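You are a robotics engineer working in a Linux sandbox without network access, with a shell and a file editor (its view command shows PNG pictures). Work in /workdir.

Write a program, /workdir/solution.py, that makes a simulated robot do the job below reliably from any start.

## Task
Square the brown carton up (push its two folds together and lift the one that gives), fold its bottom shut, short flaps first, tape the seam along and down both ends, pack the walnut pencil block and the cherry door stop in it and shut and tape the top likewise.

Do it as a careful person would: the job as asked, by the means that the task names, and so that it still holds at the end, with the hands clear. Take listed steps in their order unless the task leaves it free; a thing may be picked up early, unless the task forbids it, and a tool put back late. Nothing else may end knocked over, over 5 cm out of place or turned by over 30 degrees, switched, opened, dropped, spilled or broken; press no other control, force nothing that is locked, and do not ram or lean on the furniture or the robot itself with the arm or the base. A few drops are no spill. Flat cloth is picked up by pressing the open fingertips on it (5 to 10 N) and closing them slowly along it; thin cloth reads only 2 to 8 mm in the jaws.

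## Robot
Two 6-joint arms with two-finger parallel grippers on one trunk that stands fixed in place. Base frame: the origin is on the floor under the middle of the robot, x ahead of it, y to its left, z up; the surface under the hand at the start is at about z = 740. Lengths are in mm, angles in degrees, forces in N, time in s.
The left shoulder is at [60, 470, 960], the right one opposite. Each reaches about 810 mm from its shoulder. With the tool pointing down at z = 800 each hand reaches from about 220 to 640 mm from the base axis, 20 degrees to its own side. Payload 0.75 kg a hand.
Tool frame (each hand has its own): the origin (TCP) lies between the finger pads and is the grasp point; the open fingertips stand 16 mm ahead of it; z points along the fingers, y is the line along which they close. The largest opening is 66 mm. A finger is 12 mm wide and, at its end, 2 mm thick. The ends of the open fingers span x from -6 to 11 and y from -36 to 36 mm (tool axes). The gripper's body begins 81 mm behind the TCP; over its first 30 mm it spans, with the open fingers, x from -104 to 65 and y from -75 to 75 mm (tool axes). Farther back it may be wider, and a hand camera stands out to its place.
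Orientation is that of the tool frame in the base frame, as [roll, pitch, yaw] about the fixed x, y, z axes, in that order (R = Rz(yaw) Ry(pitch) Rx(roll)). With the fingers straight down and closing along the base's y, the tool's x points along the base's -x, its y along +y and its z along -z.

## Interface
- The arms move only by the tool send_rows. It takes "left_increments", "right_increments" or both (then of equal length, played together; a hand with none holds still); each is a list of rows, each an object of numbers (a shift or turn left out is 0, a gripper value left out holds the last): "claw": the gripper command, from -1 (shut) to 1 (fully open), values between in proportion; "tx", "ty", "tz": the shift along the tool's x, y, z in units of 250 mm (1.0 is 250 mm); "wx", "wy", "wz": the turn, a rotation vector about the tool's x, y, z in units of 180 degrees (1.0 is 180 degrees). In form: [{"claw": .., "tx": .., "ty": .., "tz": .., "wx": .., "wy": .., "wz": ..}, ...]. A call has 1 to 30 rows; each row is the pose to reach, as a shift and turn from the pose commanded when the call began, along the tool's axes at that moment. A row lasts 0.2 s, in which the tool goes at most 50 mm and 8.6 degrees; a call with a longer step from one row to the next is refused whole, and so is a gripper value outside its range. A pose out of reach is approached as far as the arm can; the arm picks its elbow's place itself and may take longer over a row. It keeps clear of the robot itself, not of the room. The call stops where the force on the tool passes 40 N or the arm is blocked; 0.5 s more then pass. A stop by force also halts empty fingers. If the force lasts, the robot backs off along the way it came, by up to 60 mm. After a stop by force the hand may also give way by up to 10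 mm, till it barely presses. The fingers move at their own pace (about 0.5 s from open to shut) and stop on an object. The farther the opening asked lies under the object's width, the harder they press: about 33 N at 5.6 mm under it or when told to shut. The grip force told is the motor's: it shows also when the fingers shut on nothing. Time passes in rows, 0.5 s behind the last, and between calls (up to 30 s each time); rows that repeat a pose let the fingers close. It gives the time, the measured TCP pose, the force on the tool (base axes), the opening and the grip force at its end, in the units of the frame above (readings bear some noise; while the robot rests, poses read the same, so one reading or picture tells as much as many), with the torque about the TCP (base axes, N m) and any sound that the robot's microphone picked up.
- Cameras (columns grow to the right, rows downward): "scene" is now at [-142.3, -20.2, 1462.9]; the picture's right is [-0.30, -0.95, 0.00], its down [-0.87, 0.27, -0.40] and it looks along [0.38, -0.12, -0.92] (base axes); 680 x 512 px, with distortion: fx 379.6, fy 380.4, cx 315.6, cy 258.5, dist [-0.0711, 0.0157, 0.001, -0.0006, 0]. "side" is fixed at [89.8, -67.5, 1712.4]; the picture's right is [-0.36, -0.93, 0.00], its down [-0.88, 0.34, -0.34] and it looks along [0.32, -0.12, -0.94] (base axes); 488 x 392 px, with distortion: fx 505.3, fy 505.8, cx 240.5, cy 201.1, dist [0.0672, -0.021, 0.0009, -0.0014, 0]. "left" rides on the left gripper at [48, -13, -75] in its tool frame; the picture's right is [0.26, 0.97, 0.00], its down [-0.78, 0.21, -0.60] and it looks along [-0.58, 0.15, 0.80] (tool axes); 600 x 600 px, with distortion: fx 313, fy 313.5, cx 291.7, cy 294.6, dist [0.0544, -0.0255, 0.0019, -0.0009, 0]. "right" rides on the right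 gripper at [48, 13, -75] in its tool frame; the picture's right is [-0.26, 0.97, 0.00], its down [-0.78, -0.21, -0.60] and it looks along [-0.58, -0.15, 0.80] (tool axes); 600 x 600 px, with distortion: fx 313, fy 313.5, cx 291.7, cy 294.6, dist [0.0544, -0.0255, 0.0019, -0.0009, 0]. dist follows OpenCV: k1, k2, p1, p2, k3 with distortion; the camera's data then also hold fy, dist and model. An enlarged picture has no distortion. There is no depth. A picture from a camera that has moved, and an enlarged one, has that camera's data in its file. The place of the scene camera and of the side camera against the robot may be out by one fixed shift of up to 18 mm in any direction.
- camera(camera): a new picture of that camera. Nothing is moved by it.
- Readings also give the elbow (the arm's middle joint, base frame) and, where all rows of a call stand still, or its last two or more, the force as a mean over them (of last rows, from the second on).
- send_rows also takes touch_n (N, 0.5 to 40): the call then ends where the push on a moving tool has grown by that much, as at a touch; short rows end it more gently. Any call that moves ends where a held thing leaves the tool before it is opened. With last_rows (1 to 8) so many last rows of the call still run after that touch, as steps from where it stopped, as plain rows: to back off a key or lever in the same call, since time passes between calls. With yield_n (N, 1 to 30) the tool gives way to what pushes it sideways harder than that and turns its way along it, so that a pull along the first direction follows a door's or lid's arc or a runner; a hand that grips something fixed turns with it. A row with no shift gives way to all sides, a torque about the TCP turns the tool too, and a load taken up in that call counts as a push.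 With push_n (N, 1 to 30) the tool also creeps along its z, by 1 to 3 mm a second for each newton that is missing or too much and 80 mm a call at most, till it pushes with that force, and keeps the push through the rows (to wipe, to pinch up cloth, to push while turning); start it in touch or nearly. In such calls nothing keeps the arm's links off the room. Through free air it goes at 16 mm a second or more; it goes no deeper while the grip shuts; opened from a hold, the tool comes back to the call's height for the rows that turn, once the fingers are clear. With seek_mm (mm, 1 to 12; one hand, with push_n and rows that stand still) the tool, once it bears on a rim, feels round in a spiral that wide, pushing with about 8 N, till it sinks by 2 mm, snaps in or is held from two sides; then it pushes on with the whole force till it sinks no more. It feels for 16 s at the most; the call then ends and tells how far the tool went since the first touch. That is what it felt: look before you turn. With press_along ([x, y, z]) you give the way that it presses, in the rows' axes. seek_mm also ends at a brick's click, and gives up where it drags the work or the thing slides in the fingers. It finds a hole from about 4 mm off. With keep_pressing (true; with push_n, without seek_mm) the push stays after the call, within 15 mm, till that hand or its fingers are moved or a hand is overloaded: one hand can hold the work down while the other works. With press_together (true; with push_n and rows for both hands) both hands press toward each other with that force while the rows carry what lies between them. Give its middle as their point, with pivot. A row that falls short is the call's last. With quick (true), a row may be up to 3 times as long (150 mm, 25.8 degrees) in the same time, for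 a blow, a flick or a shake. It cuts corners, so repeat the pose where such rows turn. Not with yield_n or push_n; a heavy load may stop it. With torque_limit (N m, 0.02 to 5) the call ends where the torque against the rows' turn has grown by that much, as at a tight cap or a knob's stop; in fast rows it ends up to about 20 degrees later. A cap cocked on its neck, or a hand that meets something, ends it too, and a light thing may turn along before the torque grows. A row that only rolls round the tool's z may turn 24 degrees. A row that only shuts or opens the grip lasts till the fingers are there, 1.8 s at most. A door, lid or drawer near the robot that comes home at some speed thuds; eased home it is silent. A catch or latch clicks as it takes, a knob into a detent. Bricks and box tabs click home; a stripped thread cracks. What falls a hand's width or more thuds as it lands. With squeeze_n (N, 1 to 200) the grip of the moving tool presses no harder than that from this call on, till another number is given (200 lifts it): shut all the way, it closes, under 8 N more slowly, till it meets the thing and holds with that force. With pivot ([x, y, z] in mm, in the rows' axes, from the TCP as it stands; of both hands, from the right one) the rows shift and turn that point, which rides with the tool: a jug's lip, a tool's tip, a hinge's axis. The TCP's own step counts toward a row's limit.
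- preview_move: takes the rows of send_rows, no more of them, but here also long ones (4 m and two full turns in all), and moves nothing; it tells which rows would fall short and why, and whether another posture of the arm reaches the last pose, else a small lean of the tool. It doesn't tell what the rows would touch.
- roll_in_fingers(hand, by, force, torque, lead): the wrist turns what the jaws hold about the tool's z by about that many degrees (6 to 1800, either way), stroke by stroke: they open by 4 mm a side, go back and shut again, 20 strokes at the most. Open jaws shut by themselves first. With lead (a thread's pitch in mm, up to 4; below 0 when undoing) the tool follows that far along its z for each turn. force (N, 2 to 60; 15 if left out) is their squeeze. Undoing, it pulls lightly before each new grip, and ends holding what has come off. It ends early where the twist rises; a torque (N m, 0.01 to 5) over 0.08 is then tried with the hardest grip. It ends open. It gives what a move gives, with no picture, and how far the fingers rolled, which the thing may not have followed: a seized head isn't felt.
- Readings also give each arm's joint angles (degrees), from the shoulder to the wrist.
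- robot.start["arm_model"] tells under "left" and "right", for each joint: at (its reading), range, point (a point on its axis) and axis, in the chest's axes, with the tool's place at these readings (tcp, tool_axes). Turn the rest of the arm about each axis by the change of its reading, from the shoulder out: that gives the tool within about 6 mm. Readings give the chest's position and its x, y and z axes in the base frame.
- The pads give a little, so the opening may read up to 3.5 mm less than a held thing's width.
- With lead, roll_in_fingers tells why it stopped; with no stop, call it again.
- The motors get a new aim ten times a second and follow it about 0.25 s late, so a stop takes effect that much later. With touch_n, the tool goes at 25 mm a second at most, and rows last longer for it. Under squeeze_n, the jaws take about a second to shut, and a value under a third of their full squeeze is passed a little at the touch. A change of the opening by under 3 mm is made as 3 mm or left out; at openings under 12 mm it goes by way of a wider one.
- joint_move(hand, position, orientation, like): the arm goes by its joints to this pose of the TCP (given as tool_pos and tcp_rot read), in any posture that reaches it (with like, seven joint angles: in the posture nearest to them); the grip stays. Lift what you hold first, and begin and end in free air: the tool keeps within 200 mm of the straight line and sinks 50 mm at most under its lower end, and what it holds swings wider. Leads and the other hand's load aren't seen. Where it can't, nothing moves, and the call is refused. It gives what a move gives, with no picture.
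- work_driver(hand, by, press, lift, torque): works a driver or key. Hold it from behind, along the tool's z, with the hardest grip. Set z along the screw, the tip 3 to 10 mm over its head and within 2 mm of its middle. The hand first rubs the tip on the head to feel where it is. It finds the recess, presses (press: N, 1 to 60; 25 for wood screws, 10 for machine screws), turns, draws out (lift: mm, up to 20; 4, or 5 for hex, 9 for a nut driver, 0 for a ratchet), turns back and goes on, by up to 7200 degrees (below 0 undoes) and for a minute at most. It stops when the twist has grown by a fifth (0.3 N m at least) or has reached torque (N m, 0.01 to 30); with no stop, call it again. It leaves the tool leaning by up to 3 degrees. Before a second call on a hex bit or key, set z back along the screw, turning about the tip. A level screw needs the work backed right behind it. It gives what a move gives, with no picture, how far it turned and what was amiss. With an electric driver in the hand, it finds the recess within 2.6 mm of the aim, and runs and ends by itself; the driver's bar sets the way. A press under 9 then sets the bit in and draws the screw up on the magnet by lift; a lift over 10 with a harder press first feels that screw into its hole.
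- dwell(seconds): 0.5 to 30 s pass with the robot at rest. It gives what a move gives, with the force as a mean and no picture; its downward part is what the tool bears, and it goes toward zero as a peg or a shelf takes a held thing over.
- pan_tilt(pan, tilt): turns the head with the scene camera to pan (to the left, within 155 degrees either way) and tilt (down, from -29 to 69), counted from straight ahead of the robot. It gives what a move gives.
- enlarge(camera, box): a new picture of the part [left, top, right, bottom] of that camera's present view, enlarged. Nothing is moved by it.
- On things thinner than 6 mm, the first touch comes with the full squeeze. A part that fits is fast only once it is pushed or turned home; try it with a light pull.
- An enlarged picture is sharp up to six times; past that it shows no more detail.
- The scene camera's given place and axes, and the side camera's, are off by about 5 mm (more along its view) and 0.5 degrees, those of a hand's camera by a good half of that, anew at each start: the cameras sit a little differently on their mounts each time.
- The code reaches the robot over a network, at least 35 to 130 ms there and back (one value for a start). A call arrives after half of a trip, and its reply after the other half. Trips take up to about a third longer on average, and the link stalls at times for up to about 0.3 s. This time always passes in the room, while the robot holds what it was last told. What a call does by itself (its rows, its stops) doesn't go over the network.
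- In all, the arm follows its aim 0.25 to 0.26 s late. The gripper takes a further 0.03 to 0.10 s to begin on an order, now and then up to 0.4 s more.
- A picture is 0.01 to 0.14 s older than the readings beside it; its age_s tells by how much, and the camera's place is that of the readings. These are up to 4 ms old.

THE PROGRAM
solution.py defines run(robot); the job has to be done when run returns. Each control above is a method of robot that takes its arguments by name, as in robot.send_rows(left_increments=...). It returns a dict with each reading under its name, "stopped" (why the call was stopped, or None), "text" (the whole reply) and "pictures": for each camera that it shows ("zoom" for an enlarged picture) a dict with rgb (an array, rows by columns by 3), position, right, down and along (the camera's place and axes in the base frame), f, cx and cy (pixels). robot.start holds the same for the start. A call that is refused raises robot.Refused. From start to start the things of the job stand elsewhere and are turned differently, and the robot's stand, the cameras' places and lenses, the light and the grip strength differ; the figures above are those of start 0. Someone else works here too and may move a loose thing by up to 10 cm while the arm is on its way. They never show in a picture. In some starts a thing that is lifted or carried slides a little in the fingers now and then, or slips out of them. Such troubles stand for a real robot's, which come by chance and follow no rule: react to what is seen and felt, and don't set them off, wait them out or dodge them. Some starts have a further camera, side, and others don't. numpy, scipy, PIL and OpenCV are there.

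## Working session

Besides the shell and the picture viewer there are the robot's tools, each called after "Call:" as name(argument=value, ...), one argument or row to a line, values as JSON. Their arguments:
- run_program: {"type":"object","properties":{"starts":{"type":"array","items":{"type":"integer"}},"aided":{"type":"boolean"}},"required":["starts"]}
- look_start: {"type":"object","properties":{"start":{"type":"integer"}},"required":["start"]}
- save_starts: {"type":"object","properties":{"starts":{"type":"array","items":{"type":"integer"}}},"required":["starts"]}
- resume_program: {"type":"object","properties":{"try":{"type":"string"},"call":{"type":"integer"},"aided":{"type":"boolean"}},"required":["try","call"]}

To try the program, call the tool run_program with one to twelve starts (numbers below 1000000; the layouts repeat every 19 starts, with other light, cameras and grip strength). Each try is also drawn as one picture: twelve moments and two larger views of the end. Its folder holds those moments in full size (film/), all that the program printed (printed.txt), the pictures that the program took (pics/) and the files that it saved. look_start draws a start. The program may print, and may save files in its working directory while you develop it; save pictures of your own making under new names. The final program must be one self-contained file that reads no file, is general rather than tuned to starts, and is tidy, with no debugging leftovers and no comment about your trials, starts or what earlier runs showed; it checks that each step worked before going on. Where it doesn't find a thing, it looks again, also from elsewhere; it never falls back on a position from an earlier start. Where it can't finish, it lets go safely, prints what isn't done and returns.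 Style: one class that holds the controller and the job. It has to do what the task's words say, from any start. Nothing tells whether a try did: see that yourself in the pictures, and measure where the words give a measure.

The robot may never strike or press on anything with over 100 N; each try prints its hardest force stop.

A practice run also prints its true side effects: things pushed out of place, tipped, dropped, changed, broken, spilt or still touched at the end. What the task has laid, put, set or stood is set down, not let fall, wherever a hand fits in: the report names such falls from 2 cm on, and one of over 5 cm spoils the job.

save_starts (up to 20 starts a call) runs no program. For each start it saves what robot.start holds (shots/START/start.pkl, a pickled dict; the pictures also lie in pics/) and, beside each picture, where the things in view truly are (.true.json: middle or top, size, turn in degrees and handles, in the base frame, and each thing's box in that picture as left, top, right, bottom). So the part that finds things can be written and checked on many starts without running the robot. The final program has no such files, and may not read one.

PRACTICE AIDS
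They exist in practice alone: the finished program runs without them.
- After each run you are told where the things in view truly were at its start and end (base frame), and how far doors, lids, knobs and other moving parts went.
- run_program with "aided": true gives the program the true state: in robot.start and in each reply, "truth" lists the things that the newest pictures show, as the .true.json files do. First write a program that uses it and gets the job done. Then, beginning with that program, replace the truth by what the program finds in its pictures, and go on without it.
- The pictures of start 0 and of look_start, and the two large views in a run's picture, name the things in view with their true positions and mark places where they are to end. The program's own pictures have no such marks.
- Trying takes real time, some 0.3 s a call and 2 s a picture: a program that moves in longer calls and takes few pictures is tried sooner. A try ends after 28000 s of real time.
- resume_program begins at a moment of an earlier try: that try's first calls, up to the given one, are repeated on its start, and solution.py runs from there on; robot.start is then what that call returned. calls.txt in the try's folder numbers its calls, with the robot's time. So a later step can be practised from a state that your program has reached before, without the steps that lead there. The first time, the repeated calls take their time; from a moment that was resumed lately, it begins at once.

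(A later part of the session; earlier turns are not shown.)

```bash
cd /workdir; cat src/p4.py
```

```text
    # ------------------------------------------------------------ looking

    def view(self, camera, thing=None):
        """Take a picture. The scene camera's is enlarged around the thing, if one is given."""
        if camera == 'scene' and thing:
            pixels = project(self.overview['lens'], self.camera_pose(self.overview), np.vstack(corners_of(thing)))
            size = np.array(self.overview['log'].shape[1::-1])
            half = size * np.clip(((np.ptp(pixels, axis=0) + 50) / size).max(), 1 / 5, 1) / 2
            centre = np.clip((pixels.min(0) + pixels.max(0)) / 2, half, size - half)
            box = np.rint(np.r_[centre - half, centre + half]).astype(int).tolist()
            picture = self.call('enlarge', camera=camera, box=box)['pictures']['zoom']
        else:
            picture = self.call('camera', camera=camera)['pictures'][camera]
        U, _, V = np.linalg.svd(np.column_stack([picture['right'], picture['down'], picture['along']]))
        lens = (picture['f'], picture.get('fy', picture['f']), picture['cx'], picture['cy'], *picture.get('dist', [0] * 4)[:4])
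        view = dict(camera=camera, log=log_colours(picture['rgb']), lens=lens, pose=(np.array(picture['position']), U @ V))
        view['screens'] = [BASE_PLATE] + self.thing_boxes(*[thing['name']] if thing else SEARCH)
        for hand in HANDS:
            view['screens'] += self.arm_boxes(hand)[:6 if hand == camera else None]
        if camera in HANDS:
            view['joints'] = self.joints(camera)
            view['pose'] = compose(invert(forward(camera, view['joints'])[0]), view['pose'])
        elif not thing:
            self.overview = view
        return view

    def camera_pose(self, view, errors=None):
        errors = self.errors if errors is None else errors
        error = errors[ERRORS_OF[view['camera']]][-6:]
        pose = view['pose'][0] + error[:3], spin(error[3:]) @ view['pose'][1]
        return pose if view['camera'] == 'scene' else compose(self.arm(view['camera'], view['joints'], errors)[0], pose)

    def fitted(self, views, thing, spread):
        """The thing as it best fits the pictures, and how well. spread tells how it may differ from the guess."""
        views = [dict(view, seen_from=self.camera_pose(view)) for view in views]
        spread = np.diag(spread) if np.ndim(spread) == 1 else spread
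        result = fit(views, lambda x, view: (varied(thing, x), view['seen_from']), np.zeros(len(spread)), spread)
        return varied(thing, result['x']), result['match']

    @staticmethod
    def slack(thing, shift=7., turn=3., lift=1., tilt=.3, folds=.3, flaps=.5):
        """A spread for a fit. flaps counts for the carton's upper flaps, if it stands."""
        spread = [shift, shift, lift, tilt, tilt, turn]
        if thing['name'] == 'carton':
            top_up = thing['pose'][1][2, 1]
            spread += [folds] + [flaps if top_up < .7 else .5] * 4 + [flaps if top_up > -.7 else .5] * 4
        return np.array(spread)

    def flaps_swept(self, views, carton):
        """Try each upper flap through its whole range; their edges are too faint to guide the fit of the whole."""
        def merit(guess):
            probes = [probe(view, lambda x, v: (guess, self.camera_pose(v)), np.zeros(1), np.zeros((1, 1))) for view in views]
            return sum((polish([p], np.zeros(1), 1.5)[2] - .4).sum() for p in probes if p)

        for side in ('near', 'far', 'left', 'right'):
            flap = mouth(carton)[side]
            angles = np.arange(-24, 126 if side in HANDS else 94, 3.)
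            if side == 'near':  # from the head it looks the same on both sides of 50 degrees
                angles = angles[(angles > 50) == (flap['angle'] > 50)]
            best = max(angles, key=lambda angle: merit(bent(carton, {flap['index']: angle})) - abs(angle - flap['angle']) / 25)
            carton = bent(carton, {flap['index']: best})
        return carton

    def see(self, name, cameras=('scene',), resting=True, **slack):
        """Look at a thing where it is expected, and note how it is; tells whether it was there."""
        guess = grounded(self.things[name]) if resting else self.things[name]
        views = [self.view(camera, guess) for camera in cameras]
        thing, match = self.fitted(views, guess, self.slack(guess, **slack))
        if slack.get('flaps', 0) > 5 and abs(thing['pose'][1][2, 1]) > .7 and match > .25:
            thing, match = self.fitted(views, self.flaps_swept(views, thing), self.slack(thing, 1., .5, .5, .1, .5, 1.5))
        if match >= LEAST_MATCH[name]:
            self.things[name] = thing
        return match >= LEAST_MATCH[name]

    def search(self, guesses, reach, turns, view, **slack):
        """Search a picture for a thing around guesses of it; tells whether it was found."""
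        name, slack = guesses[0]['name'], dict(slack, shift=9., turn=5., lift=2.)
        view = dict(view, screens=view['screens'] + self.thing_boxes(name))
        tried = [self.fitted([view], place, self.slack(place, **slack)) for guess in guesses
                 for place in likely_places(view, self.camera_pose(view), guess, reach, turns)]
        thing, match = max(tried, key=lambda found: found[1])
        if match >= LEAST_MATCH[name]:
            self.things[name] = thing
        return match >= LEAST_MATCH[name]

    def guesses_of(self, name):
        """How a known thing may now lie, apart from a shift and a turn: the carton may have sprung or rolled."""
        thing = grounded(self.things[name])
        if name != 'carton':
            return [thing]
        if not self.squared:
            return [thing] + [bent(thing, {0: shear}) for shear in (FLAT, 20, 40, 60, 80, 100)]
        return [grounded(dict(thing, pose=swung(thing['pose'], middle_of(thing), roll * thing['pose'][1][:, 0]))) for roll in (0, 90, -90, 180)]

    def find(self, name, **slack):
        """Find a thing that rests on the table: where it was, near there, anywhere, and with the arms out of the way."""
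        for attempt in range(3):
            known, (place, reach, turns) = name in self.things, SEARCH[name]
            if known and self.see(name, **slack):
                return self.things[name]
            view = self.view('scene')
            if not known:
                self.search([lying(name, *place)], reach, turns, view, **slack)
            elif not self.search(self.guesses_of(name), (150, 150), range(-48, 49, 8), view, **slack) and name != 'carton':
                self.search(ways_to_lie(name, *place), reach, range(0, 360, 12), view, **slack)
            if name in self.things and self.see(name, **slack):
                return self.things[name]
            self.stand_aside(attempt)
        raise RuntimeError('the %s is not to be seen' % name)

    def stand_aside(self, attempt):
        """Take the free hands out of the head's view, to another place each time."""
        for hand in HANDS:
            if not self.held[hand] and not self.push[hand].any():
                self.travel(hand, shifted(PARKED[hand], attempt * (np.sign(SHOULDER[hand][1]) * 110 * LEFT + 40 * UP)), exact=False)

    def still_there(self, name, tolerance=5., **slack):
        """Look again just before touching a thing; fail if it was moved meanwhile."""
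        before = self.things[name]
        if not self.see(name, **slack) or self.steps(before['pose'], self.things[name]['pose'], tolerance, tolerance) > 1:
            raise RuntimeError('the %s is no longer where it was' % name)

    def calibrate(self, count):
        """Find the errors of the arms' readings and of the cameras from views of the flat carton."""
        carton, size = self.find('carton'), len(self.errors)
        views = [self.view('scene', carton)]
        for hand in HANDS:
            for bearing, dip, roll in CALIBRATION_VIEWS[hand][:count]:
                R, side = pointing(bearing, dip, roll), np.sign(SHOULDER[hand][1])
                way = self.choose(hand, ([tip_at(middle_of(carton) + side * aside * LEFT - far * R[:, 2], R)]
                                         for aside in (40, 110, 180) for far in (150, 200, 260, 330)
                                         if far * sin(dip) > 105), opening=FULL_OPENING)
                if way:
                    self.travel(hand, way[0], FULL_OPENING, exact=False)
                    views.append(self.view(hand, carton))
            self.park(hand)
            self.still_there('carton', 2.5)

        def model(x, view):
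            camera, wobble = self.camera_pose(view, x[:size]), x[size + 15:]
            return varied(carton, x[size:size + 15]), (camera[0] + wobble[:3], spin(wobble[3:]) @ camera[1])

        start = np.r_[self.errors, np.zeros(21)]
        prior = block_diag(np.linalg.cholesky(self.errors_cov), np.diag(self.slack(carton, 25., 2., 0., 0., .2, 0.)), np.zeros((6, 6)))
        x, cov, good = start, prior @ prior.T, []
        for view in views:
            sizes, modes = np.linalg.eigh(cov[:-6, :-6])
            spread = block_diag(modes * np.sqrt(np.where(sizes > 1e-6, sizes, 0)), np.diag([1.] * 3 + [.2] * 3))
            result = fit([view], model, np.r_[x[:-6], np.zeros(6)], spread, 3)
            if result['match'] > LEAST_MATCH['carton']:
                x, cov = result['x'], result['cov']
                good.append(view)
        if min(sum(view['camera'] == hand for view in good) for hand in HANDS) < count // 2 - 1:
            raise RuntimeError('too few good views of the carton')
        self.errors, self.errors_cov = x[:size], cov[:size, :size]
        self.things['carton'] = varied(carton, x[size:size + 15])
```

View /workdir/runs/079_start10/film.png

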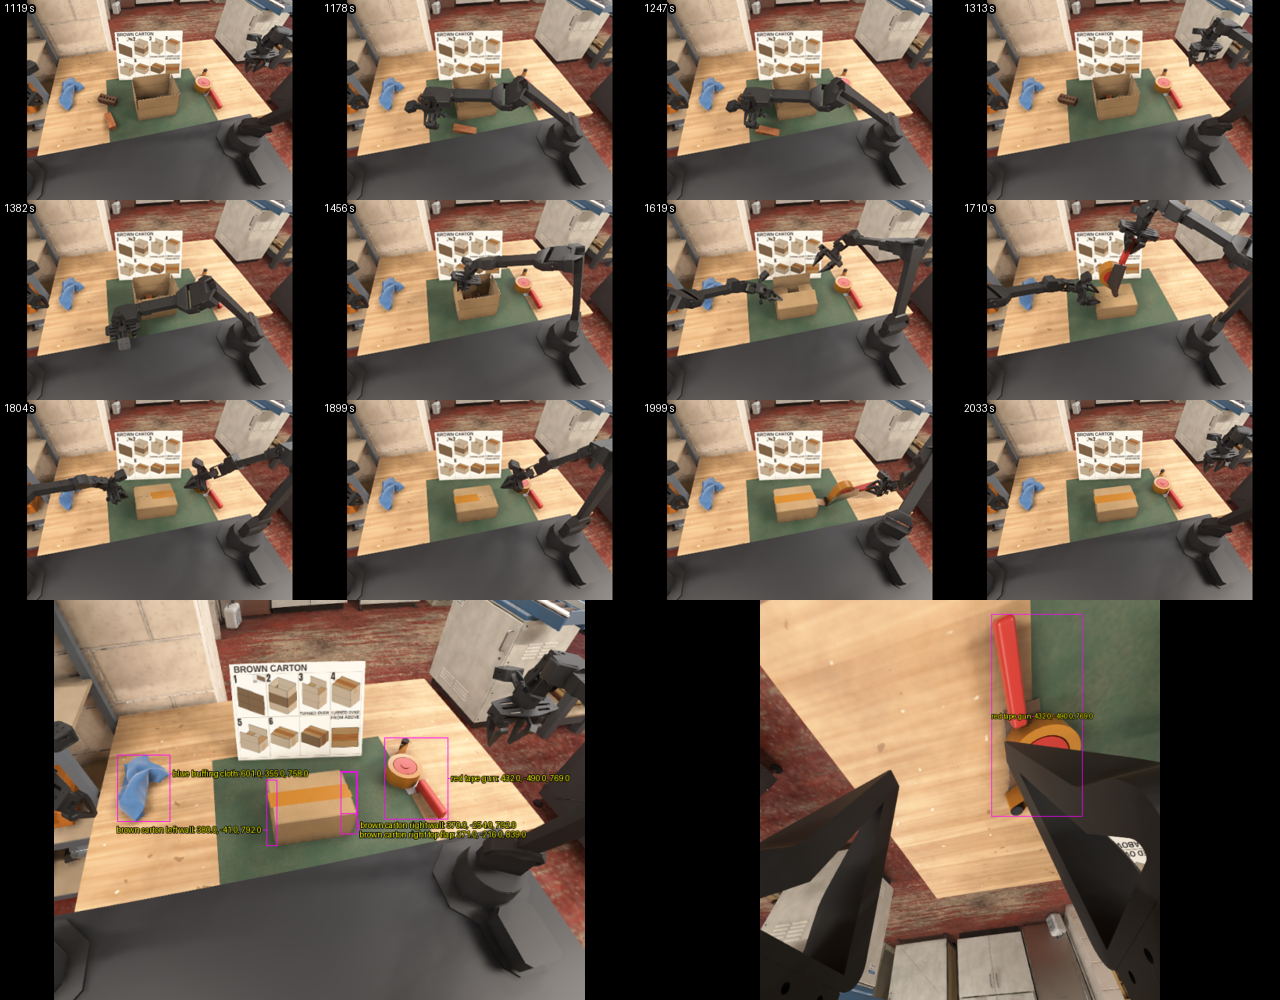

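```bash
cd /workdir; cut -c1-190 runs/079_start10/printed.txt | head -90; ls runs/079_start10 | tr '\n' ' '
```

```text
== 13_0 crease_short_flaps call 741 t 1430 cpu 1
  742 see carton 0.82 at [399,-150,793] yaw 88 bends [89,93,91,91,111,-1,0,1,0] true [89,?,?,90,?,1,0,0,0] err [8,1,1] [9,1,1]
  745 see carton 0.82 at [399,-150,793] yaw 88 bends [89,93,91,91,111,-1,0,1,-1] true [89,90,90,90,90,1,0,0,0] err [8,1,1] [9,1,1]
  753 see carton 0.74 at [398,-152,793] yaw 89 bends [89,93,91,91,111,-3,21,1,24] true [89,90,90,90,90,1,0,0,26] err [10,1,0] [8,0,1]
  757 see carton 0.70 at [398,-152,793] yaw 89 bends [89,93,91,91,111,-3,21,1,24] true [89,90,90,90,90,1,0,0,26] err [10,0,0] [8,0,1]
== 13_1 fold_short_flaps call 764 t 1481 cpu 5
  765 see carton 0.71 at [399,-150,792] yaw 88 bends [89,93,91,91,111,-3,3,24,25] true [89,90,90,90,90,1,0,25,26] err [9,0,0] [8,0,1]
  773 see carton 0.75 at [399,-149,792] yaw 88 bends [89,93,91,91,111,0,0,24,25] true [89,90,90,90,90,1,0,25,26] err [9,1,0] [9,0,0]
  780 see carton 0.79 at [401,-150,792] yaw 88 bends [89,93,91,91,111,0,0,78,81] true [89,90,90,90,90,1,0,78,80] err [9,1,0] [8,0,1]
  785 see carton 0.79 at [401,-150,793] yaw 88 bends [89,93,91,91,111,0,0,78,81] true [89,90,90,90,90,1,0,78,80] err [9,1,0] [8,0,1]
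  792 see carton 0.78 at [401,-150,793] yaw 88 bends [89,93,91,91,111,0,0,81,83] true [89,90,90,90,90,1,0,81,82] err [9,1,0] [8,0,1]
  798 see carton 0.75 at [401,-150,793] yaw 88 bends [89,93,91,91,111,-2,0,81,84] true [89,90,90,90,90,1,0,81,82] err [9,1,0] [8,0,1]
  805 see carton 0.79 at [401,-150,792] yaw 88 bends [89,93,91,91,111,0,0,82,84] true [89,90,90,90,90,1,0,82,83] err [9,1,0] [8,0,1]
== 14_0 fold_near_flap call 805 t 1572 cpu 17
  806 see carton 0.79 at [401,-150,792] yaw 88 bends [89,93,91,91,111,0,0,82,84] true [89,90,90,90,90,1,0,82,83] err [9,1,0] [8,0,1]
  813 see carton 0.76 at [401,-150,792] yaw 88 bends [89,93,91,91,111,0,0,82,84] true [89,90,90,90,90,1,0,82,83] err [9,1,0] [9,0,1]
== 14_1 fold_far_flap call 820 t 1610 cpu 20
  821 see carton 0.78 at [400,-149,792] yaw 88 bends [89,93,91,91,111,63,0,89,87] true [89,90,90,90,90,61,0,88,87] err [10,1,0] [8,0,1]
== 14_2 shut_long_flaps call 831 t 1638 cpu 22
  832 see carton 0.79 at [400,-149,793] yaw 88 bends [89,93,91,91,111,54,35,87,87] true [89,90,90,90,90,60,35,88,87] err [10,1,0] [9,0,0]
  844 see carton 0.79 at [399,-149,793] yaw 86 bends [89,93,91,91,111,39,69,87,81] true [89,90,90,90,90,38,69,88,89] err [9,1,1] [9,1,1]
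== 14_3 take_gun call 851 t 1678 cpu 25
  852 see tape gun 0.60 at [448,-498,768] yaw 0 err [12,1,-1] 1 tilt 0/0
  855 see tape gun 0.59 at [448,-498,768] yaw 0 err [12,1,-1] 1 tilt 0/0
  862 held 0.52 at [407,-505,956] yaw -4 err [13,-1,3] 0 tilt 77/78 in tool [-29,17,93] [0,-103,0] pivot 77
  864 held 0.45 at [421,-504,960] yaw 0 err [13,0,2] 1 tilt 69/70 in tool [-22,17,96] [0,-99,0] pivot 81
  866 held 0.37 at [411,-503,954] yaw -2 err [16,0,4] 0 tilt 76/80 in tool [3,18,100] [-1,-83,-1] pivot 97
== 14_4 tape_half call 866 t 1700 cpu 27
  867 see carton 0.82 at [399,-149,793] yaw 86 bends [89,93,91,91,111,91,93,90,102] true [89,90,90,90,90,90,90,90,90] err [9,1,1] [9,1,1]
  874 held 0.67 at [395,-138,1041] yaw 91 err [7,2,0] -3 tilt 92/93 in tool [8,18,102] [1,-81,1] pivot 98
    878 heard: rip
    879 heard: rip, rip, rip
    885 heard: rip
    886 heard: rip, snap, rip
  893 see carton 0.70 at [399,-149,793] yaw 86 bends [89,93,91,91,111,89,93,90,108] true [89,90,90,90,?,90,90,90,90] err [9,1,1] [9,1,1]
== 15_0 return_gun call 894 t 1752 cpu 32
  896 held 0.54 at [391,-470,842] yaw 87 err [11,1,-1] 0 tilt 88/88 in tool [7,7,103] [6,-81,-3] pivot 99
    897 heard: snap
  907 see tape gun 0.60 at [446,-491,768] yaw 4 err [11,1,-1] 0 tilt 0/0
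== 16_0 face_untaped_end call 907 t 1786 cpu 35
  908 see carton 0.72 at [399,-149,793] yaw 86 bends [89,93,91,91,111,89,93,90,108] true [89,?,?,?,?,?,?,90,?] err [9,1,1] [9,1,1]
  909 see carton 0.72 at [399,-149,793] yaw 86 bends [89,93,91,91,111,89,93,90,108] true [89,?,?,?,?,?,?,90,?] err [9,1,1] [9,1,1]
  916 see carton 0.71 at [399,-149,793] yaw 86 bends [89,93,91,91,111,89,93,90,108] true [89,90,90,90,90,90,90,90,90] err [9,1,1] [9,1,1]
  923 see carton 0.73 at [386,-165,793] yaw 146 bends [89,93,91,91,111,89,93,90,108] true [89,90,90,90,90,90,90,90,90] err [9,1,1] [9,0,1]
  932 see carton 0.74 at [386,-165,793] yaw 146 bends [89,93,91,91,111,90,93,90,108] true [89,90,90,90,90,90,90,90,90] err [9,1,1] [8,0,1]
  939 see carton 0.75 at [395,-151,793] yaw -127 bends [89,93,91,91,111,89,93,90,108] true [89,90,90,90,90,90,90,90,90] err [9,1,1] [10,0,1]
  946 see carton 0.69 at [395,-150,793] yaw -127 bends [89,93,91,91,111,89,93,90,108] true [89,90,90,90,90,90,90,90,90] err [9,1,1] [10,0,1]
  953 see carton 0.66 at [384,-147,793] yaw -92 bends [89,93,91,91,111,89,93,90,108] true [89,90,90,90,90,90,90,90,90] err [9,1,1] [9,1,1]
== 16_1 shut_long_flaps call 956 t 1906 cpu 37
  957 see carton 0.74 at [384,-147,793] yaw -92 bends [89,93,91,91,111,93,91,108,90] true [89,?,?,?,?,?,?,?,90] err [8,1,1] [9,1,1]
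  958 see carton 0.74 at [384,-147,793] yaw -92 bends [88,93,91,91,111,93,89,108,90] true [89,?,?,?,?,?,?,?,90] err [9,1,1] [9,0,1]
== 16_2 take_gun call 965 t 1924 cpu 41
  966 see tape gun 0.59 at [446,-491,768] yaw 4 err [11,1,-1] 0 tilt 0/0
  970 see tape gun 0.56 at [446,-491,768] yaw 4 err [11,1,-1] 0 tilt 0/0
  977 held 0.57 at [400,-499,950] yaw 2 err [14,0,0] 1 tilt 83/84 in tool [-22,18,99] [0,-97,0] pivot 82
  979 held 0.56 at [412,-498,952] yaw 4 err [14,1,-2] 2 tilt 76/77 in tool [-23,18,101] [0,-97,1] pivot 82
  981 held 0.52 at [421,-498,954] yaw 4 err [15,0,-1] 2 tilt 71/72 in tool [-20,18,102] [0,-96,0] pivot 84
  983 held 0.53 at [410,-498,949] yaw 5 err [15,0,-1] 3 tilt 79/79 in tool [2,19,105] [0,-82,1] pivot 97
== 16_3 tape_half call 983 t 1945 cpu 43
  984 see carton 0.76 at [384,-147,793] yaw -92 bends [89,93,91,91,111,93,89,102,90] true [89,?,90,90,90,90,90,90,90] err [9,1,1] [9,1,1]
  991 held 0.67 at [383,-140,1041] yaw 85 err [8,2,-1] -3 tilt 89/90 in tool [4,18,104] [2,-83,1] pivot 96
    995 heard: rip
    996 heard: rip, rip, rip
    1002 heard: rip
    1003 heard: rip, snap, rip
  1010 see carton 0.66 at [384,-147,793] yaw -92 bends [89,93,91,91,111,90,87,123,90] true [89,?,90,?,90,90,90,90,90] err [9,1,1] [9,0,1]
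== 17_0 return_gun call 1011 t 1997 cpu 47
  1013 held 0.54 at [380,-464,841] yaw 89 err [11,1,0] 0 tilt 89/89 in tool [5,7,108] [6,-82,-3] pivot 98
    1014 heard: snap
  1024 see tape gun 0.59 at [443,-490,768] yaw 5 err [11,0,-1] 0 tilt 0/0
== 18_0 check_tape call 1024 t 2031 cpu 50
  1025 see carton 0.68 at [384,-147,793] yaw -92 bends [88,93,91,91,111,93,87,123,90] true [89,?,?,?,?,?,?,?,90] err [9,1,1] [9,1,1]



..............................................................................................................................................................................................

== end at (99, 0) call 1026 t 2031
calls.txt film film.png k0742.pkl k0753.pkl k0765.pkl k0773.pkl k0780.pkl k0785.pkl k0792.pkl k0798.pkl k0805.pkl k0806.pkl k0813.pkl k0821.pkl k0832.pkl k0844.pkl k0867.pkl k0893.pkl k0957.pkl k0958.pkl k0984.pkl k1010.pkl k1025.pkl pics printed.txt s_13_0.pkl s_13_1.pkl s_14_0.pkl s_14_1.pkl s_14_2.pkl s_14_3.pkl s_14_4.pkl s_15_0.pkl s_16_0.pkl s_16_1.pkl s_16_2.pkl s_16_3.pkl s_17_0.pkl s_18_0.pkl s_end.pkl solution.py v0742s.jpg v0745s.jpg v0753s.jpg v0757s.jpg v0765s.jpg v0773s.jpg v0780s.jpg v0785s.jpg v0792s.jpg v0798s.jpg v0805s.jpg v0806s.jpg v0813s.jpg v0821s.jpg v0832s.jpg v0844s.jpg v0852s.jpg v0855s.jpg v0862r.jpg v0864r.jpg v0866r.jpg v0867s.jpg v0874r.jpg v0874s.jpg v0893s.jpg v0896r.jpg v0896s.jpg v0907s.jpg v0908s.jpg v0909s.jpg v0916s.jpg v0923s.jpg v0932s.jpg v0939s.jpg v0946s.jpg v0953s.jpg v0957s.jpg v0958s.jpg v0966s.jpg v0970s.jpg v0977r.jpg v0979r.jpg v0981r.jpg v0983r.jpg v0984s.jpg v0991r.jpg v0991s.jpg v1010s.jpg v1013r.jpg v1013s.jpg v1024s.jpg v1025s.jpg 
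```

```bash
cd /workdir; cat src/p5.py
```

```text
    # ------------------------------------------------------------ squaring the carton

    def survey(self):
        self.call('pan_tilt', pan=-12, tilt=52)
        self.park()
        self.view('scene')
        for name in SEARCH:
            self.find(name)

    def expect(self, angles):
        self.things['carton'] = bent(self.things['carton'], angles)

    def fold_way(self, hand, carton):
        """A hand's poses above, beside and at its fold of the flat carton, with its tips on the table."""
        along, floor = carton['pose'][1][:, 0], carton['pose'][0] * LEVEL + TABLE * UP
        if hand == 'left':
            out = -along
            poses = [tip_at(floor - (LONG + 3) * along, pointing(heading(along) + skew, 52, roll))
                     for skew in (10, -10, 28, -28, 42) for roll in (-90, 90)]
        else:
            out = along
            poses = [tip_at(floor + (LONG + 2 * SHORT + 3 + 17 * sin(dip) * .65) * along, pointing(heading(along) + 160, dip), 11)
                     for dip in (56, 66)]
        return self.choose(hand, ([shifted(pose, 12 * out + 35 * UP), shifted(pose, 12 * out), pose] for pose in poses),
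                           ('carton', 'table', 'arm'), 0)

    def squaring_place(self):
        """The pose of the flat carton that leaves the most room for the hands, and for leaning it over."""
        best, chosen = 0., None
        for x, y in sorted(itertools.product((370, 395, 420), range(-235, 0, 15)), key=lambda at: math.dist(at, (395, -100))):
            flat = lying('carton', x, y, -90)
            merit = distance([skin(boxes_of(bent(flat, {0: shear}))) for shear in (FLAT, 145)], self.thing_boxes('carton')).min() / 25
            for hand in HANDS:
                way = merit > best + .1 and self.fold_way(hand, flat)
                merit = min(merit, self.ease(hand, way, ('carton', 'table', 'arm'), 0)) if way else 0.
            if merit > best + .1:
                best, chosen = merit, flat['pose']
        if not chosen:
            raise RuntimeError('there is no room to square the carton')
        return chosen

    def sliding_route(self, carton, goal):
        """The poses by which the flat carton slides to a goal, well clear of the other things."""
        middle, others = middle_of(carton), self.thing_boxes('carton')
        turn, shift = turn_of(goal[1] @ carton['pose'][1].T), middle_of(dict(carton, pose=goal)) - middle
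        cloud = (skin(boxes_of(carton), 25) - carton['pose'][0]) @ carton['pose'][1]
        routes = [[shifted(swung(carton['pose'], middle, turned * turn), shift * [ahead, aside, 0])
                   for ahead, aside, turned in np.vstack([np.linspace((0, 0, 0), via, 5), np.linspace(via, (1, 1, 1), 5)[1:]])]
                  for via in itertools.product((.5, 0, 1), repeat=3)]
        return max(routes, key=lambda route: np.round(np.log(np.maximum(
            distance([cloud @ R.T + p for p, R in route], others, 30.), 1)).sum()))

    def drag(self, goal):
        """Slide the flat carton under the shut fingertips; with the right hand alone if the left can't reach it."""
        carton = self.things['carton']

        def way(hand, route, along):
            tips = [(p + along * R[:, 0]) * LEVEL + (TABLE + 3 * CARD) * UP for p, R in route]
            tips = [tips[0] + 45 * UP] + tips + [tips[-1] + 45 * UP]
            return self.choose(hand, ([tip_at(tip, pointing(-np.sign(SHOULDER[hand][1]) * bearing, dip), 11) for tip in tips]
                                      for dip in (62, 50, 40) for bearing in (70, 50, 90)), ('carton', 'table', 'arm'), 0)

        route = self.sliding_route(carton, goal)
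        ways = {'left': way('left', route, -60), 'right': way('right', route, 155)}
        if not all(ways.values()):
            shift = middle_of(dict(carton, pose=goal)) - middle_of(carton)
            ways = {'right': way('right', self.sliding_route(carton, shifted(carton['pose'], shift)), SHORT)}
        if not all(ways.values()):
            raise RuntimeError('the carton is out of reach')
        for hand in ways:
            self.travel(hand, ways[hand][0], 0)
        self.still_there('carton', 8)
        self.move(10, **{hand: ways[hand][1] for hand in ways})
        felt = self.press(**dict.fromkeys(ways, -11 * UP))
        self.move(12, **{hand: [shifted(pose, felt[hand]) for pose in ways[hand][2:-1]] for hand in ways})
        self.things['carton'] = dict(carton, pose=(goal if len(ways) > 1 else shifted(carton['pose'], shift)))
        self.relax(**{hand: ways[hand][-1] for hand in ways})
        self.park()

    def bring_near(self):
        """Bring the flat carton to where both hands reach its folds."""
        for name in SEARCH:
            self.find(name)
        goal = self.squaring_place()
        for _ in range(4):
            if self.steps(self.find('carton', shift=12., turn=6.)['pose'], goal, 15, 5) == 1:
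                return
            self.drag(goal)
        raise RuntimeError('the carton does not slide into place')

    def pop_open(self):
        """Push the flat carton's folds together and lift the one that gives."""
        if self.find('carton', folds=12.)['bends'][0] > 12:
            return
        along, ways = self.things['carton']['pose'][1][:, 0], {hand: self.fold_way(hand, self.things['carton']) for hand in HANDS}
        if not all(ways.values()):
            raise RuntimeError('the folds are out of reach')
        for hand in HANDS:
            self.travel(hand, ways[hand][0], 0)
        self.still_there('carton', 4)
        self.move(8, **{hand: ways[hand][1] for hand in HANDS})
        self.press(left=-7 * UP, right=-7 * UP)
        floor = {hand: self.tip(hand, self.pose(hand))[2] for hand in HANDS}

        def skimming(hand, height, share):
            place, R = between(*ways[hand][1:], share)
            return place * LEVEL + (self.aim(hand)[0][2] + .8 * (floor[hand] + height - self.tip(hand, self.pose(hand))[2])) * UP, R

        for heights in ((1.5, 1.5), (1.5, 3.5), (3.5, .5)):
            self.relax(4, **{hand: shifted(self.aim(hand), 4 * UP) for hand in HANDS})
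            for share in (0, .2, .4, 1):
                self.move(4, **{hand: skimming(hand, height, share) for hand, height in zip(HANDS, heights)})
            start = self.aim('right')
            for force, lift in ((12, 0), (18, 9), (24, 17), (26, 26)):
                push = force * unit(360 * along + lift * UP)
                self.move(3, {'left': push, 'right': -push}, left=self.aim('left'), right=shifted(start, lift * UP))
            self.expect({0: 10})
            if self.see('carton', folds=8.) and self.things['carton']['bends'][0] > 6:
                break
            self.expect({0: FLAT})
            self.move(3, {'left': 8 * along, 'right': -8 * along}, left=self.aim('left'), right=start)
        else:
            raise RuntimeError('no fold of the carton gives')

        def lifted(shear):
            return shifted(start, 2 * SHORT * ((cos(shear) - 1) * along + sin(shear) * UP) - 3 * UP)

        for shear, force in ((25, 15), (38, 9), (52, 5), (66, 2)):
            self.move(8, {'left': force * along, 'right': -force * along}, left=self.aim('left'), right=lifted(shear))
        self.bear(left=0 * along)
        self.relax(8, right=[lifted(shear) for shear in (55, 45, 35, 25)] + [shifted(lifted(22), 25 * along + up * UP) for up in (0, 70)])
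        self.expect({0: 28})

    def lean_over(self, seconds):
        """Take the lying carton's upper right fold between the right hand's open fingers, and hold its walls
        leaning the other way for a while, so that the folds take a set."""
        carton, peak = self.things['carton'], 134.
        (origin, R), shear = carton['pose'], carton['bends'][0]
        along, braced = R[:, 0], shear < 70

        def at(angle, above=0., back=0., axes=None):
            axes = way[0][1] if axes is None else axes
            inset = 17 + min(9, (13.6 * cos(angle) - CARD) / sin(angle)) - back
            tip = origin + (LONG + 2 * SHORT * cos(angle) - inset) * along + (2 * SHORT * sin(angle) + CARD + above) * UP
            return tip_at(tip, axes, sideways=12 * np.sign(axes[2, 1]))

        way = self.choose('right', ([at(shear, 45, 50, axes)] + [at(angle, 0, 0, axes) for angle in np.linspace(shear, peak, 5)]
                                    for skew in (170, 155, 185) for roll in (-90, 90)
                                    for axes in [pointing(heading(along) + skew, 45, roll)]), ('carton', 'arm'), 24)
        brace = braced and self.fold_way('left', carton)
        if not way or brace is None:
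            raise RuntimeError('the walls are out of reach')
        if braced and self.steps(self.aim('left'), brace[2], 12, 60) > 1:
            self.travel('left', brace[0], 0)
            self.move(6, left=[shifted(pose, 3 * UP) for pose in brace[1:]])
        self.travel('right', way[0], 24)
        self.still_there('carton')
        self.move(10, right=at(shear, 6, 40))
        self.settle('right')
        self.move(6, right=[at(shear, 6, 12), at(shear)])
        for angle, force in ((shear + 10, 10), (55, 7), (72, 6), (88, 5)) if braced else ():
            push = force * unit(2 * (LONG + SHORT * cos(angle)) * along + 2 * SHORT * sin(angle) * UP)
            self.move(6, {'left': push * LEVEL, 'right': -push}, left=self.aim('left'), right=at(max(angle, shear + 10)))
        self.bear(right=-3 * along - 20 * UP)
        self.expect({0: 90})
        if braced:
            self.relax(20, left=[shifted(self.aim('left'), up * UP - out * along) for out, up in ((12, 10), (50, 110))])
            self.park('left')
        self.move(6, {'right': -12 * UP}, right=[at(98), at(106)])
        self.move(8, {'right': -5 * UP}, right=[at(angle) for angle in np.linspace(106, peak, 5)[1:]])
        self.call('dwell', seconds=seconds)
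        self.move(8, {'right': 0 * UP}, right=[at(angle, up, up) for angle, up in zip(np.linspace(peak, 90, 5), (0, 4, 8, 12, 20))])
        self.move(15, right=at(90, 60, 60))

    def square(self):
        """Bend the opened carton's folds until it stays square."""
        for attempt in range(7):
            shear = self.find('carton', folds=12., shift=12.)['bends'][0]
            if shear > 89 - attempt:
                self.squared = True
                return self.park()
            self.lean_over(float(np.clip((90 - shear) / 2, 1, 4 + attempt)))
        raise RuntimeError('the carton does not stay square')

    # ------------------------------------------------------------ turning the carton

    def free_spot(self, wanted, radius, *spared):
        """The place on the table nearest to the wanted one that has so much room around it."""
        shifts = np.array([(x, y, 0) for x in range(-40, 41, 10) for y in range(-100, 101, 10)])
        room = distance((wanted + shifts)[:, None] + np.outer([TABLE + 15, TABLE + 35], UP), self.thing_boxes(*spared), radius)
        return wanted + shifts[np.argmin(norm(shifts * [1.5, 1, 0]) - 6 * room)]

    def standing_place(self):
        return self.free_spot(np.array([395., -150., 0.]), 160., 'carton')

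    def stand_up(self):
        """Pinch the lying carton's upper near flap, lift it till it hangs, and set it down with that mouth up."""
        carton = self.find('carton', folds=2.)
        if abs(carton['pose'][1][2, 1]) > .7:
            return
        ahead = unit(carton['pose'][1][:, 1] * np.sign(carton['pose'][1][0, 1]) * LEVEL)
        left, corners = np.cross(UP, ahead), np.vstack(corners_of(carton))
        grip = max((pose[0] for pose in part_poses(carton)[4:]), key=lambda hinge: hinge @ (UP - ahead)) - 42 * ahead
        depth, axes = ((corners - grip) @ ahead).max(), frame(cos(22) * ahead + sin(22) * left, -left)
        upright = spin(-heading(ahead) * UP) @ spin(90 * left)
        end = (self.standing_place() + upright @ (grip - middle_of(carton))) * LEVEL + (TABLE + depth) * UP

        def at(tilt, share, height):
            return tip_at((grip + share * (end - grip)) * LEVEL + height * UP, spin(-share * heading(ahead) * UP) @ spin(tilt * left) @ axes)

        start = at(22, 0, grip[2] - 6)
        self.travel('right', shifted(start, 6 * UP - 65 * ahead), FULL_OPENING)
        self.still_there('carton')
        self.move(12, right=start)
        self.move(4, opening={'right': 0.}, right=at(22, 0, grip[2] + 10))
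        self.grasp('right', .8, 8)
        self.move(14, right=[at(tilt, share, TABLE + 14 + depth * sin(tilt) + 156 * cos(tilt))
                             for tilt, share in ((22, 0), (35, .25), (50, .5), (70, .8), (90, 1))])
        self.move(5, right=at(90, 1, end[2] - 2))
        self.things['carton'] = dict(carton, pose=(end + upright @ (carton['pose'][0] - grip), upright @ carton['pose'][1]))
        self.grip(right=40.)
        self.nudge(15, right=-75 * self.aim('right')[1][:, 2])
        self.park()
        if abs(self.find('carton', shift=15., turn=6., folds=4.)['pose'][1][2, 1]) < .7:
            raise RuntimeError('the carton does not stand')

    def swivel(self, bearing, place):
        """Turn and shift the shut carton on the table, stroke by stroke, between the two hands' shut fingertips."""
        for _ in range(7):
            carton = self.find('carton', shift=12., turn=8.)
            middle, now = middle_of(carton), heading(carton['pose'][1][:, 0])
            left_over, shift = wrap(bearing - now - 60) + 60, (place - middle) * LEVEL
            if abs(left_over) < 6 and norm(shift) < 20:
                return self.park()
            strokes = [(start, np.clip(start + 1.15 * left_over, least, most), (LONG, SHORT)[k % 2] + CARD)
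                       for least, most in ((45, 152), (55, 142), (55, 130)) for k in range(4) for start in [(now + 90 * k) % 360] if 35 < start < 160]
            for start, end, half in sorted(strokes, key=lambda s: .05 * abs(s[0] - 100) - (s[1] - s[0]) * np.sign(left_over)):
                def at(hand, share, gap, height=8.):
                    angle, side = start + share * (end - start), np.sign(SHOULDER[hand][1])
                    axes = pointing(-72 + .45 * (angle - 108), 49) if hand == 'left' else pointing(50 + .55 * (angle - 50), 42)
                    return tip_at(middle + share * shift + side * (half + gap) * toward(angle) + height * UP, axes, -6)

                shares = np.linspace(0, 1, 9)
                ways = {hand: self.choose(hand, [[at(hand, 0, 24, 70), at(hand, 0, 20)] + [at(hand, share, 0) for share in shares]
                                                 + [at(hand, 1, 20), at(hand, 1, 30, 80)]], ('carton', 'arm'), 0) for hand in HANDS}
                if all(ways.values()):
                    break
            else:
                raise RuntimeError('the carton cannot be turned here')
            for hand in HANDS:
                self.travel(hand, ways[hand][0], 0)
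            self.still_there('carton', 8)
            self.move(12, **{hand: ways[hand][1:3] for hand in HANDS})
            self.bear(left=-7 * toward(start), right=7 * toward(start))
            for first, push in ((3, 7 * toward((start + end) / 2)), (7, 7 * toward(end))):
                self.move(8, {'left': -push, 'right': push}, **{hand: ways[hand][first:first + 4] for hand in HANDS})
            self.things['carton'] = dict(carton, pose=shifted(swung(carton['pose'], middle, .87 * (end - start) * UP), shift))
            self.relax(15, **{hand: ways[hand][-2:] for hand in HANDS})
        raise RuntimeError('the carton does not turn')

    def roll_over(self):
        """Lift the carton between the shut fingertips, beside the tape, and lay it on its side with its mouth to the robot."""
        carton = self.find('carton', shift=12., turn=6.)
        if carton['pose'][1][2, 1] > -.7:
            return
        middle, flaps = middle_of(carton), mouth(carton)
        left, end = flaps['left']['out'], self.standing_place() + (TABLE + SHORT + CARD) * UP
        top = (middle + end) / 2 * LEVEL + (TABLE + 165) * UP
        stages = [(middle + share * (top - middle), tilt) for share, tilt in ((0, 0), (.5, 0), (.6, 8), (.8, 18), (1, 35), (1, 55))]
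        stages += [(top + share * (end - top), tilt) for share, tilt in ((.2, 70), (.45, 82), (.6, 90), (1, 90))]

        def at(hand, axes, place, tilt, gap=0.):
            out, turn = np.sign(SHOULDER[hand][1]) * left, spin(tilt * left)
            point = place + (LONG + CARD + gap) * out + 48 * turn @ flaps['near']['out']
            return touching(point, out, turn @ axes)

        def carried(place, tilt):
            return dict(carton, pose=shifted(swung(carton['pose'], middle, tilt * left), place - middle))

        # The fingertips only hold if they meet the walls nearly square
        slants = [size * (cos(dip) * flaps['far']['out'] - sin(dip) * UP) for size in (.27, .34) for dip in (45, 30, 60)]
        ways = {hand: self.choose(hand, ([at(hand, axes, middle + 30 * UP, 0, 35), at(hand, axes, middle, 0, 20)]
                                         + [at(hand, axes, *stage) for stage in stages]
                                         + [at(hand, axes, end, 90, 22), at(hand, axes, end + 50 * UP, 90, 40)]
                                         for slant in slants for roll in (0, 180, 40, -40, 140, -140)
                                         for axes in [frame(slant - np.sign(SHOULDER[hand][1]) * left, slant) @ spin(roll * UP)]),
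                                  ('carton', 'arm'), 0) for hand in HANDS}
        if not all(ways.values()):
            raise RuntimeError('the carton cannot be rolled over here')
        for hand in HANDS:
            self.travel(hand, ways[hand][0], 0)
        self.still_there('carton')
        self.move(10, **{hand: ways[hand][1:3] for hand in HANDS})
        self.bear(left=-17 * left, right=17 * left)
        self.move(8, **{hand: ways[hand][3] for hand in HANDS})
        self.things['carton'] = carried(*stages[1])
        if not self.see('carton', resting=False, lift=10., tilt=3.) or middle_of(self.things['carton'])[2] < middle[2] + 8:
            self.move(8, **{hand: ways[hand][2] for hand in HANDS})
            self.things['carton'] = carton
            raise RuntimeError('the carton does not come up')
        self.move(10, **{hand: ways[hand][4:-2] for hand in HANDS})
        self.things['carton'] = carried(end, 90)
        self.relax(10, **{hand: ways[hand][-2:] for hand in HANDS})
        self.park()
        if self.find('carton', shift=15., turn=6.)['pose'][1][2, 1] < -.7:
            raise RuntimeError('the carton did not roll over')
```

```bash
cd /workdir; cat src/p7.py; (python3 dev/dr.py 'range(10)' > /tmp/dr0.txt 2>&1 & python3 dev/dr.py 'range(10,19)' > /tmp/dr1.txt 2>&1; wait); cut -c1-220 /tmp/dr0.txt /tmp/dr1.txt | head -60
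```

```text
    # ------------------------------------------------------------ packing

    @staticmethod
    def taking(item, along, height, turn, dip=90, lean=0):
        """The poses above and at an item for a grip across it; turn is from its length to where the fingers point."""
        position, R = item['pose']
        bearing = heading(R[:, 0]) + turn
        axes = spin(lean * toward(bearing)) @ pointing(bearing, dip)
        hold = tip_at((position + along * R[:, 0]) * LEVEL + (TABLE + height + 6 * cos(dip)) * UP, axes)
        return [shifted(hold, 30 * UP - 25 * axes[:, 2]), hold]

    def packing_grip(self, item):
        """The right hand's way to a grip from straight above at an item's end; None if it has none with room to spare."""
        name = item['name']
        way = self.choose('right', (self.taking(item, end, 23, 180 * (end < 0)) for end in ITEMS[name][1:]), (name,), FULL_OPENING)
        return way if way and self.ease('right', way, (name,), FULL_OPENING) > .6 else None

    def handy_places(self, item):
        """Poses on the table at which the right hand can take an item for packing."""
        others, (position, R) = self.thing_boxes(item['name']) + [BASE_PLATE], item['pose']
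        for x, y in sorted(itertools.product(range(250, 351, 20), range(-20, 121, 20)), key=lambda at: math.dist(at, (270, 40))):
            for turn in sorted(range(-180, 180, 30), key=abs):
                moved = dict(item, pose=(np.array([x, y, position[2]]), spin(turn * UP) @ R))
                if distance([skin(boxes_of(moved))], others)[0] > 25 and self.packing_grip(moved):
                    yield moved['pose']

    def hand_over(self, item):
        """Set an item down within the right hand's reach."""
        name, balance, places = item['name'], ITEMS[item['name']][0], list(itertools.islice(self.handy_places(item), 24))
        slants = sorted(itertools.product((90, 70, 55, 42), (0, 10, -10, 20, -20), (0, 10, -10, 20, -20)),
                        key=lambda s: (90 - s[0]) / 3 + abs(s[1]) + 1.3 * abs(s[2]))
        for least, hand, (dip, skew, lean), turn in itertools.product((.7, .2), HANDS, slants, (0, 180)):
            way = self.taking(item, balance, 13, turn + skew, dip, lean)
            if self.ease(hand, way, (name, 'table'), FULL_OPENING) < least:
                continue
            hold = compose(invert(item['pose']), self.taking(item, balance, 13, turn, dip)[1])
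            ends = ([shifted(end, 50 * UP), end] for place in places for end in [compose(place, hold)])
            end = self.choose(hand, ends, (name, 'table'), FULL_OPENING)
            if end:
                break
        else:
            return self.slide_out(item)
        self.pick(hand, name, way, FULL_OPENING, 26, 50, balance * AHEAD)
        self.nudge(10, **{hand: 45 * UP})
        self.set_down(hand, end[1])

    def slide_out(self, item):
        """Pull an item that no hand can take toward the open table, under the shut fingertips."""
        name, (position, R) = item['name'], item['pose']
        cloud, others = skin(boxes_of(item)), self.thing_boxes(name) + [BASE_PLATE]

        def merit(shift):
            room = distance([cloud + share * shift for share in np.linspace(0, 1, 8)], others, 80.)
            return room[-1] - .4 * norm((position + shift - (330, 110, 0)) * LEVEL) - 500 * (room.min() < min(room[0], 12) - 4)

        shift = max((far * toward(bearing) for bearing in range(0, 360, 15) for far in (60, 110)), key=merit)
        top = position + min(ITEMS[name][0] * 1.4, 0) * R[:, 0] + 18 * UP
        for hand in HANDS:
            way = self.choose(hand, ([touching(point, UP, pointing(bearing, dip)) for point in (top + 40 * UP, top, top + shift, top + shift + 40 * UP)]
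                                     for dip in (80, 68, 55, 42) for bearing in range(-150, 151, 20)), (name, 'table'), 0)
            if way:
                break
        else:
            raise RuntimeError('the %s is out of reach' % name)
        self.travel(hand, way[0], 0)
        self.still_there(name)
        self.move(8, **{hand: way[1]})
        felt = self.press(**{hand: -9 * UP})[hand]
        self.move(8, **{hand: shifted(way[2], felt)})
        self.things[name] = dict(item, pose=shifted(item['pose'], shift))
        self.relax(**{hand: way[3]})
        self.park(hand)

    def set_down(self, hand, pose):
        """Bring a held item to the table with the hand at about this pose, and let go."""
        name, held = self.held[hand]
        item = dict(self.things[name], pose=compose(pose, held))
        pose = compose(grounded(item)['pose'], invert(held))
        self.travel(hand, shifted(pose, 45 * UP))
        self.check_hold(hand)
        self.move(7, {hand: -3 * UP}, **{hand: pose})
        self.held[hand] = None
        self.relax(12, {hand: FULL_OPENING}, **{hand: [pose, pose, shifted(pose, 45 * UP - 30 * pose[1][:, 2])]})
        self.park(hand)

    def lower_in(self, name):
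        """Lower the held item into the carton, beside what is in it, till its free end rests on the bottom.
        The hand only just fits between the flaps, so it goes in at the middle and then to the side."""
        flaps = self.flaps()
        far, left, wall = flaps['far']['out'], flaps['left']['out'], flaps['far']['hinge'] * LEVEL + TABLE * UP
        taken = sum((self.things[other]['pose'][0] - wall) @ left for other in self.packed)
        first, last = -np.sign(taken) * np.array([16, 22]) if self.packed else (0, 26)
        way = [tip_at(wall - 37 * far + aside * left + height * UP, pointing(heading(far), 68))
               for aside, height in ((first, 265), (first, 92), (last, 84), (last, 63))]
        self.travel('right', way[0])
        self.still_there('carton')
        self.check_hold('right')
        self.move(10, right=way[1])
        self.settle('right')
        self.move(5, right=way[2:])
        self.check_hold('right')
        self.held['right'] = None
        self.grip(right=FULL_OPENING)
        self.move(12, right=way[2::-1])

    def lies_inside(self, name):
        """Look into the carton with the right hand's camera."""
        carton = self.find('carton')
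        middle = middle_of(carton) * LEVEL + TABLE * UP
        self.travel('right', tip_at(middle + 215 * UP, pointing(heading(mouth(carton)['far']['out']), 105)), FULL_OPENING, False)
        guesses = [dict(guess, pose=shifted(guess['pose'], 2 * CARD * UP)) for guess in ways_to_lie(name, *middle[:2], 0)]
        return self.search(guesses, (32, 80), SEARCH[name][2], self.view('right'), tilt=4.)

    def pack(self):
        """Put the items into the carton, the nearer one first."""
        for name in sorted(set(ITEMS) - self.packed, key=lambda name: self.things[name]['pose'][0][0]):
            if name in self.lifted and self.lies_inside(name):
                self.packed.add(name)
                continue
            self.park()
            self.find('carton')
            for _ in range(4):
                way = self.packing_grip(self.find(name, shift=12., turn=8.))
                if way:
                    break
                self.hand_over(self.things[name])
            else:
                raise RuntimeError('the %s does not come within reach' % name)
            self.pick('right', name, way, FULL_OPENING, 26, 50)
            self.lifted.add(name)
            self.nudge(10, right=50 * UP)
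            self.lower_in(name)
            if not self.lies_inside(name):
                raise RuntimeError('the %s is not in the carton' % name)
            self.packed.add(name)
        for name in ITEMS:
            self.things.pop(name, None)
        self.park()
0 20s rows 6321 [395,-265] [395,-150] [395,-150] [395,-150] ld rd lp rp
1 24s rows 6585 [395,-295] [395,-170] [395,-170] [395,-170] ld rd lp rp
2 39s rows 6539 [370,-85] [395,-150] [395,-150] [395,-150] ld rd lp rp
3 21s rows 6349 [395,-235] [395,-150] [395,-150] [395,-150] ld rd lp rp
4 22s rows 6353 [370,-280] [385,-160] [385,-160] [385,-160] ld rd lp rp
5 22s rows 6398 [395,-175] [395,-150] [395,-150] [395,-150] ld rd lp rp
6 21s rows 6612 [370,-310] [395,-160] [395,-160] [395,-160] ld rd lp rp
7 26s rows 6475 [370,-175] [395,-150] [395,-150] [395,-150] ld rd lp rp
8 28s rows 6386 [420,-175] [395,-150] [395,-150] [395,-150] ld rd lp rp
9 24s rows 6436 [395,-175] [395,-150] [395,-150] [395,-150] ld rd lp rp
tape_half:17 r arm 10 [(6, 0), (6, 1), (6, 2), (6, 3)]
tape_half:18 r arm 10 [(6, 0), (6, 1), (6, 2), (6, 3)]
tape_half:21 r arm 10 [(9, 0), (9, 1), (9, 2), (9, 3)]
swivel:24 l joint 8 [(4, 0), (4, 1), (4, 2), (4, 3)]
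lower_in:12 r things 10 [(-5, 0), (-5, 1), (-5, 2), (-5, 3)]
lower_in:14 r things 10 [(-17, 0), (-17, 1), (-17, 2), (-17, 3)]
swivel:29 l joint 10 [(3, 0), (3, 2), (3, 3), (3, 4)]
swivel:29 l pitch 10 [(3, 0), (3, 2), (3, 3), (3, 4)]
swivel:31 l things 10 [(7, 0), (7, 1), (7, 2), (7, 3)]
swivel:26 r joint 10 [(3, 0), (3, 1), (3, 2), (3, 3)]
swivel:27 r joint 10 [(4, 0), (4, 1), (4, 2), (4, 3)]
put_gun_back:7 r joint 7 [(0, 1), (1, 2), (3, 5), (3, 6)]
pick:2 r joint 2 [(4, 1), (5, 5)]
fold_far_flap:8 r things 1 [(9, 2)]
drag:20 l joint 1 [(3, 4)]
drag:21 l joint 1 [(3, 4)]
drag:22 l joint 1 [(4, 4)]
drag:22 l pitch 1 [(5, 4)]
drag:24 l joint 1 [(5, 4)]
drag:24 l pitch 1 [(5, 4)]
pick:4 l joint 1 [(3, 6)]
pick:6 l joint 1 [(3, 6)]
hand_over:17 l joint 1 [(3, 6)]
10 24s rows 6449 [370,-235] [395,-150] [395,-150] [395,-150] ld rd lp rp
11 28s rows 6386 [395,-175] [395,-150] [395,-150] [395,-150] ld rd lp rp
12 22s rows 6376 [370,-250] [395,-150] [395,-150] [395,-150] ld rd lp rp
13 39s rows 6412 [395,-145] [395,-150] [395,-150] [395,-150] ld rd lp rp
14 21s rows 5351 [370,-145] [375,-150] [375,-150] [375,-150] FAIL the carton cannot be turned here ['face_untaped_end:1630', 'swivel:1298'] ld rd lp rp
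15 22s rows 6470 [395,-175] [395,-150] [395,-150] [395,-150] ld rd lp rp
16 25s rows 6338 [370,-265] [395,-150] [395,-150] [395,-150] ld rd lp rp
17 33s rows 6472 [395,-175] [395,-150] [395,-150] [395,-150] ld rd lp rp
18 22s rows 6234 [400,-240] [395,-150] [395,-150] [395,-150] ld rd lp rp
tape_half:17 r arm 9 [(6, 10), (6, 11), (6, 12), (6, 13)]
tape_half:18 r arm 9 [(6, 10), (6, 11), (6, 12), (6, 13)]
tape_half:21 r arm 9 [(9, 10), (9, 11), (9, 12), (9, 13)]
put_gun_back:7 r joint 8 [(1, 10), (1, 16), (2, 11), (3, 13)]
swivel:24 l joint 8 [(4, 10), (4, 11), (4, 12), (4, 13)]
lower_in:12 r things 9 [(-5, 10), (-5, 11), (-5, 12), (-5, 13)]
lower_in:14 r things 9 [(-17, 10), (-17, 11), (-17, 12), (-17, 13)]
swivel:29 l joint 8 [(3, 10), (3, 11), (3, 12), (3, 13)]
swivel:29 l pitch 8 [(3, 10), (3, 11), (3, 12), (3, 13)]
swivel:31 l things 8 [(7, 10), (7, 11), (7, 12), (7, 13)]
swivel:26 r joint 8 [(3, 10), (3, 11), (3, 12), (3, 13)]
swivel:27 r joint 8 [(4, 10), (4, 11), (4, 12), (4, 13)]
fold_far_flap:8 r things 1 [(9, 13)]
release_flap:4 r things 1 [(10, 13)]
release_flap:5 r things 1 [(10, 13)]
lower_in:9 r joint 2 [(2, 14), (2, 18)]
```

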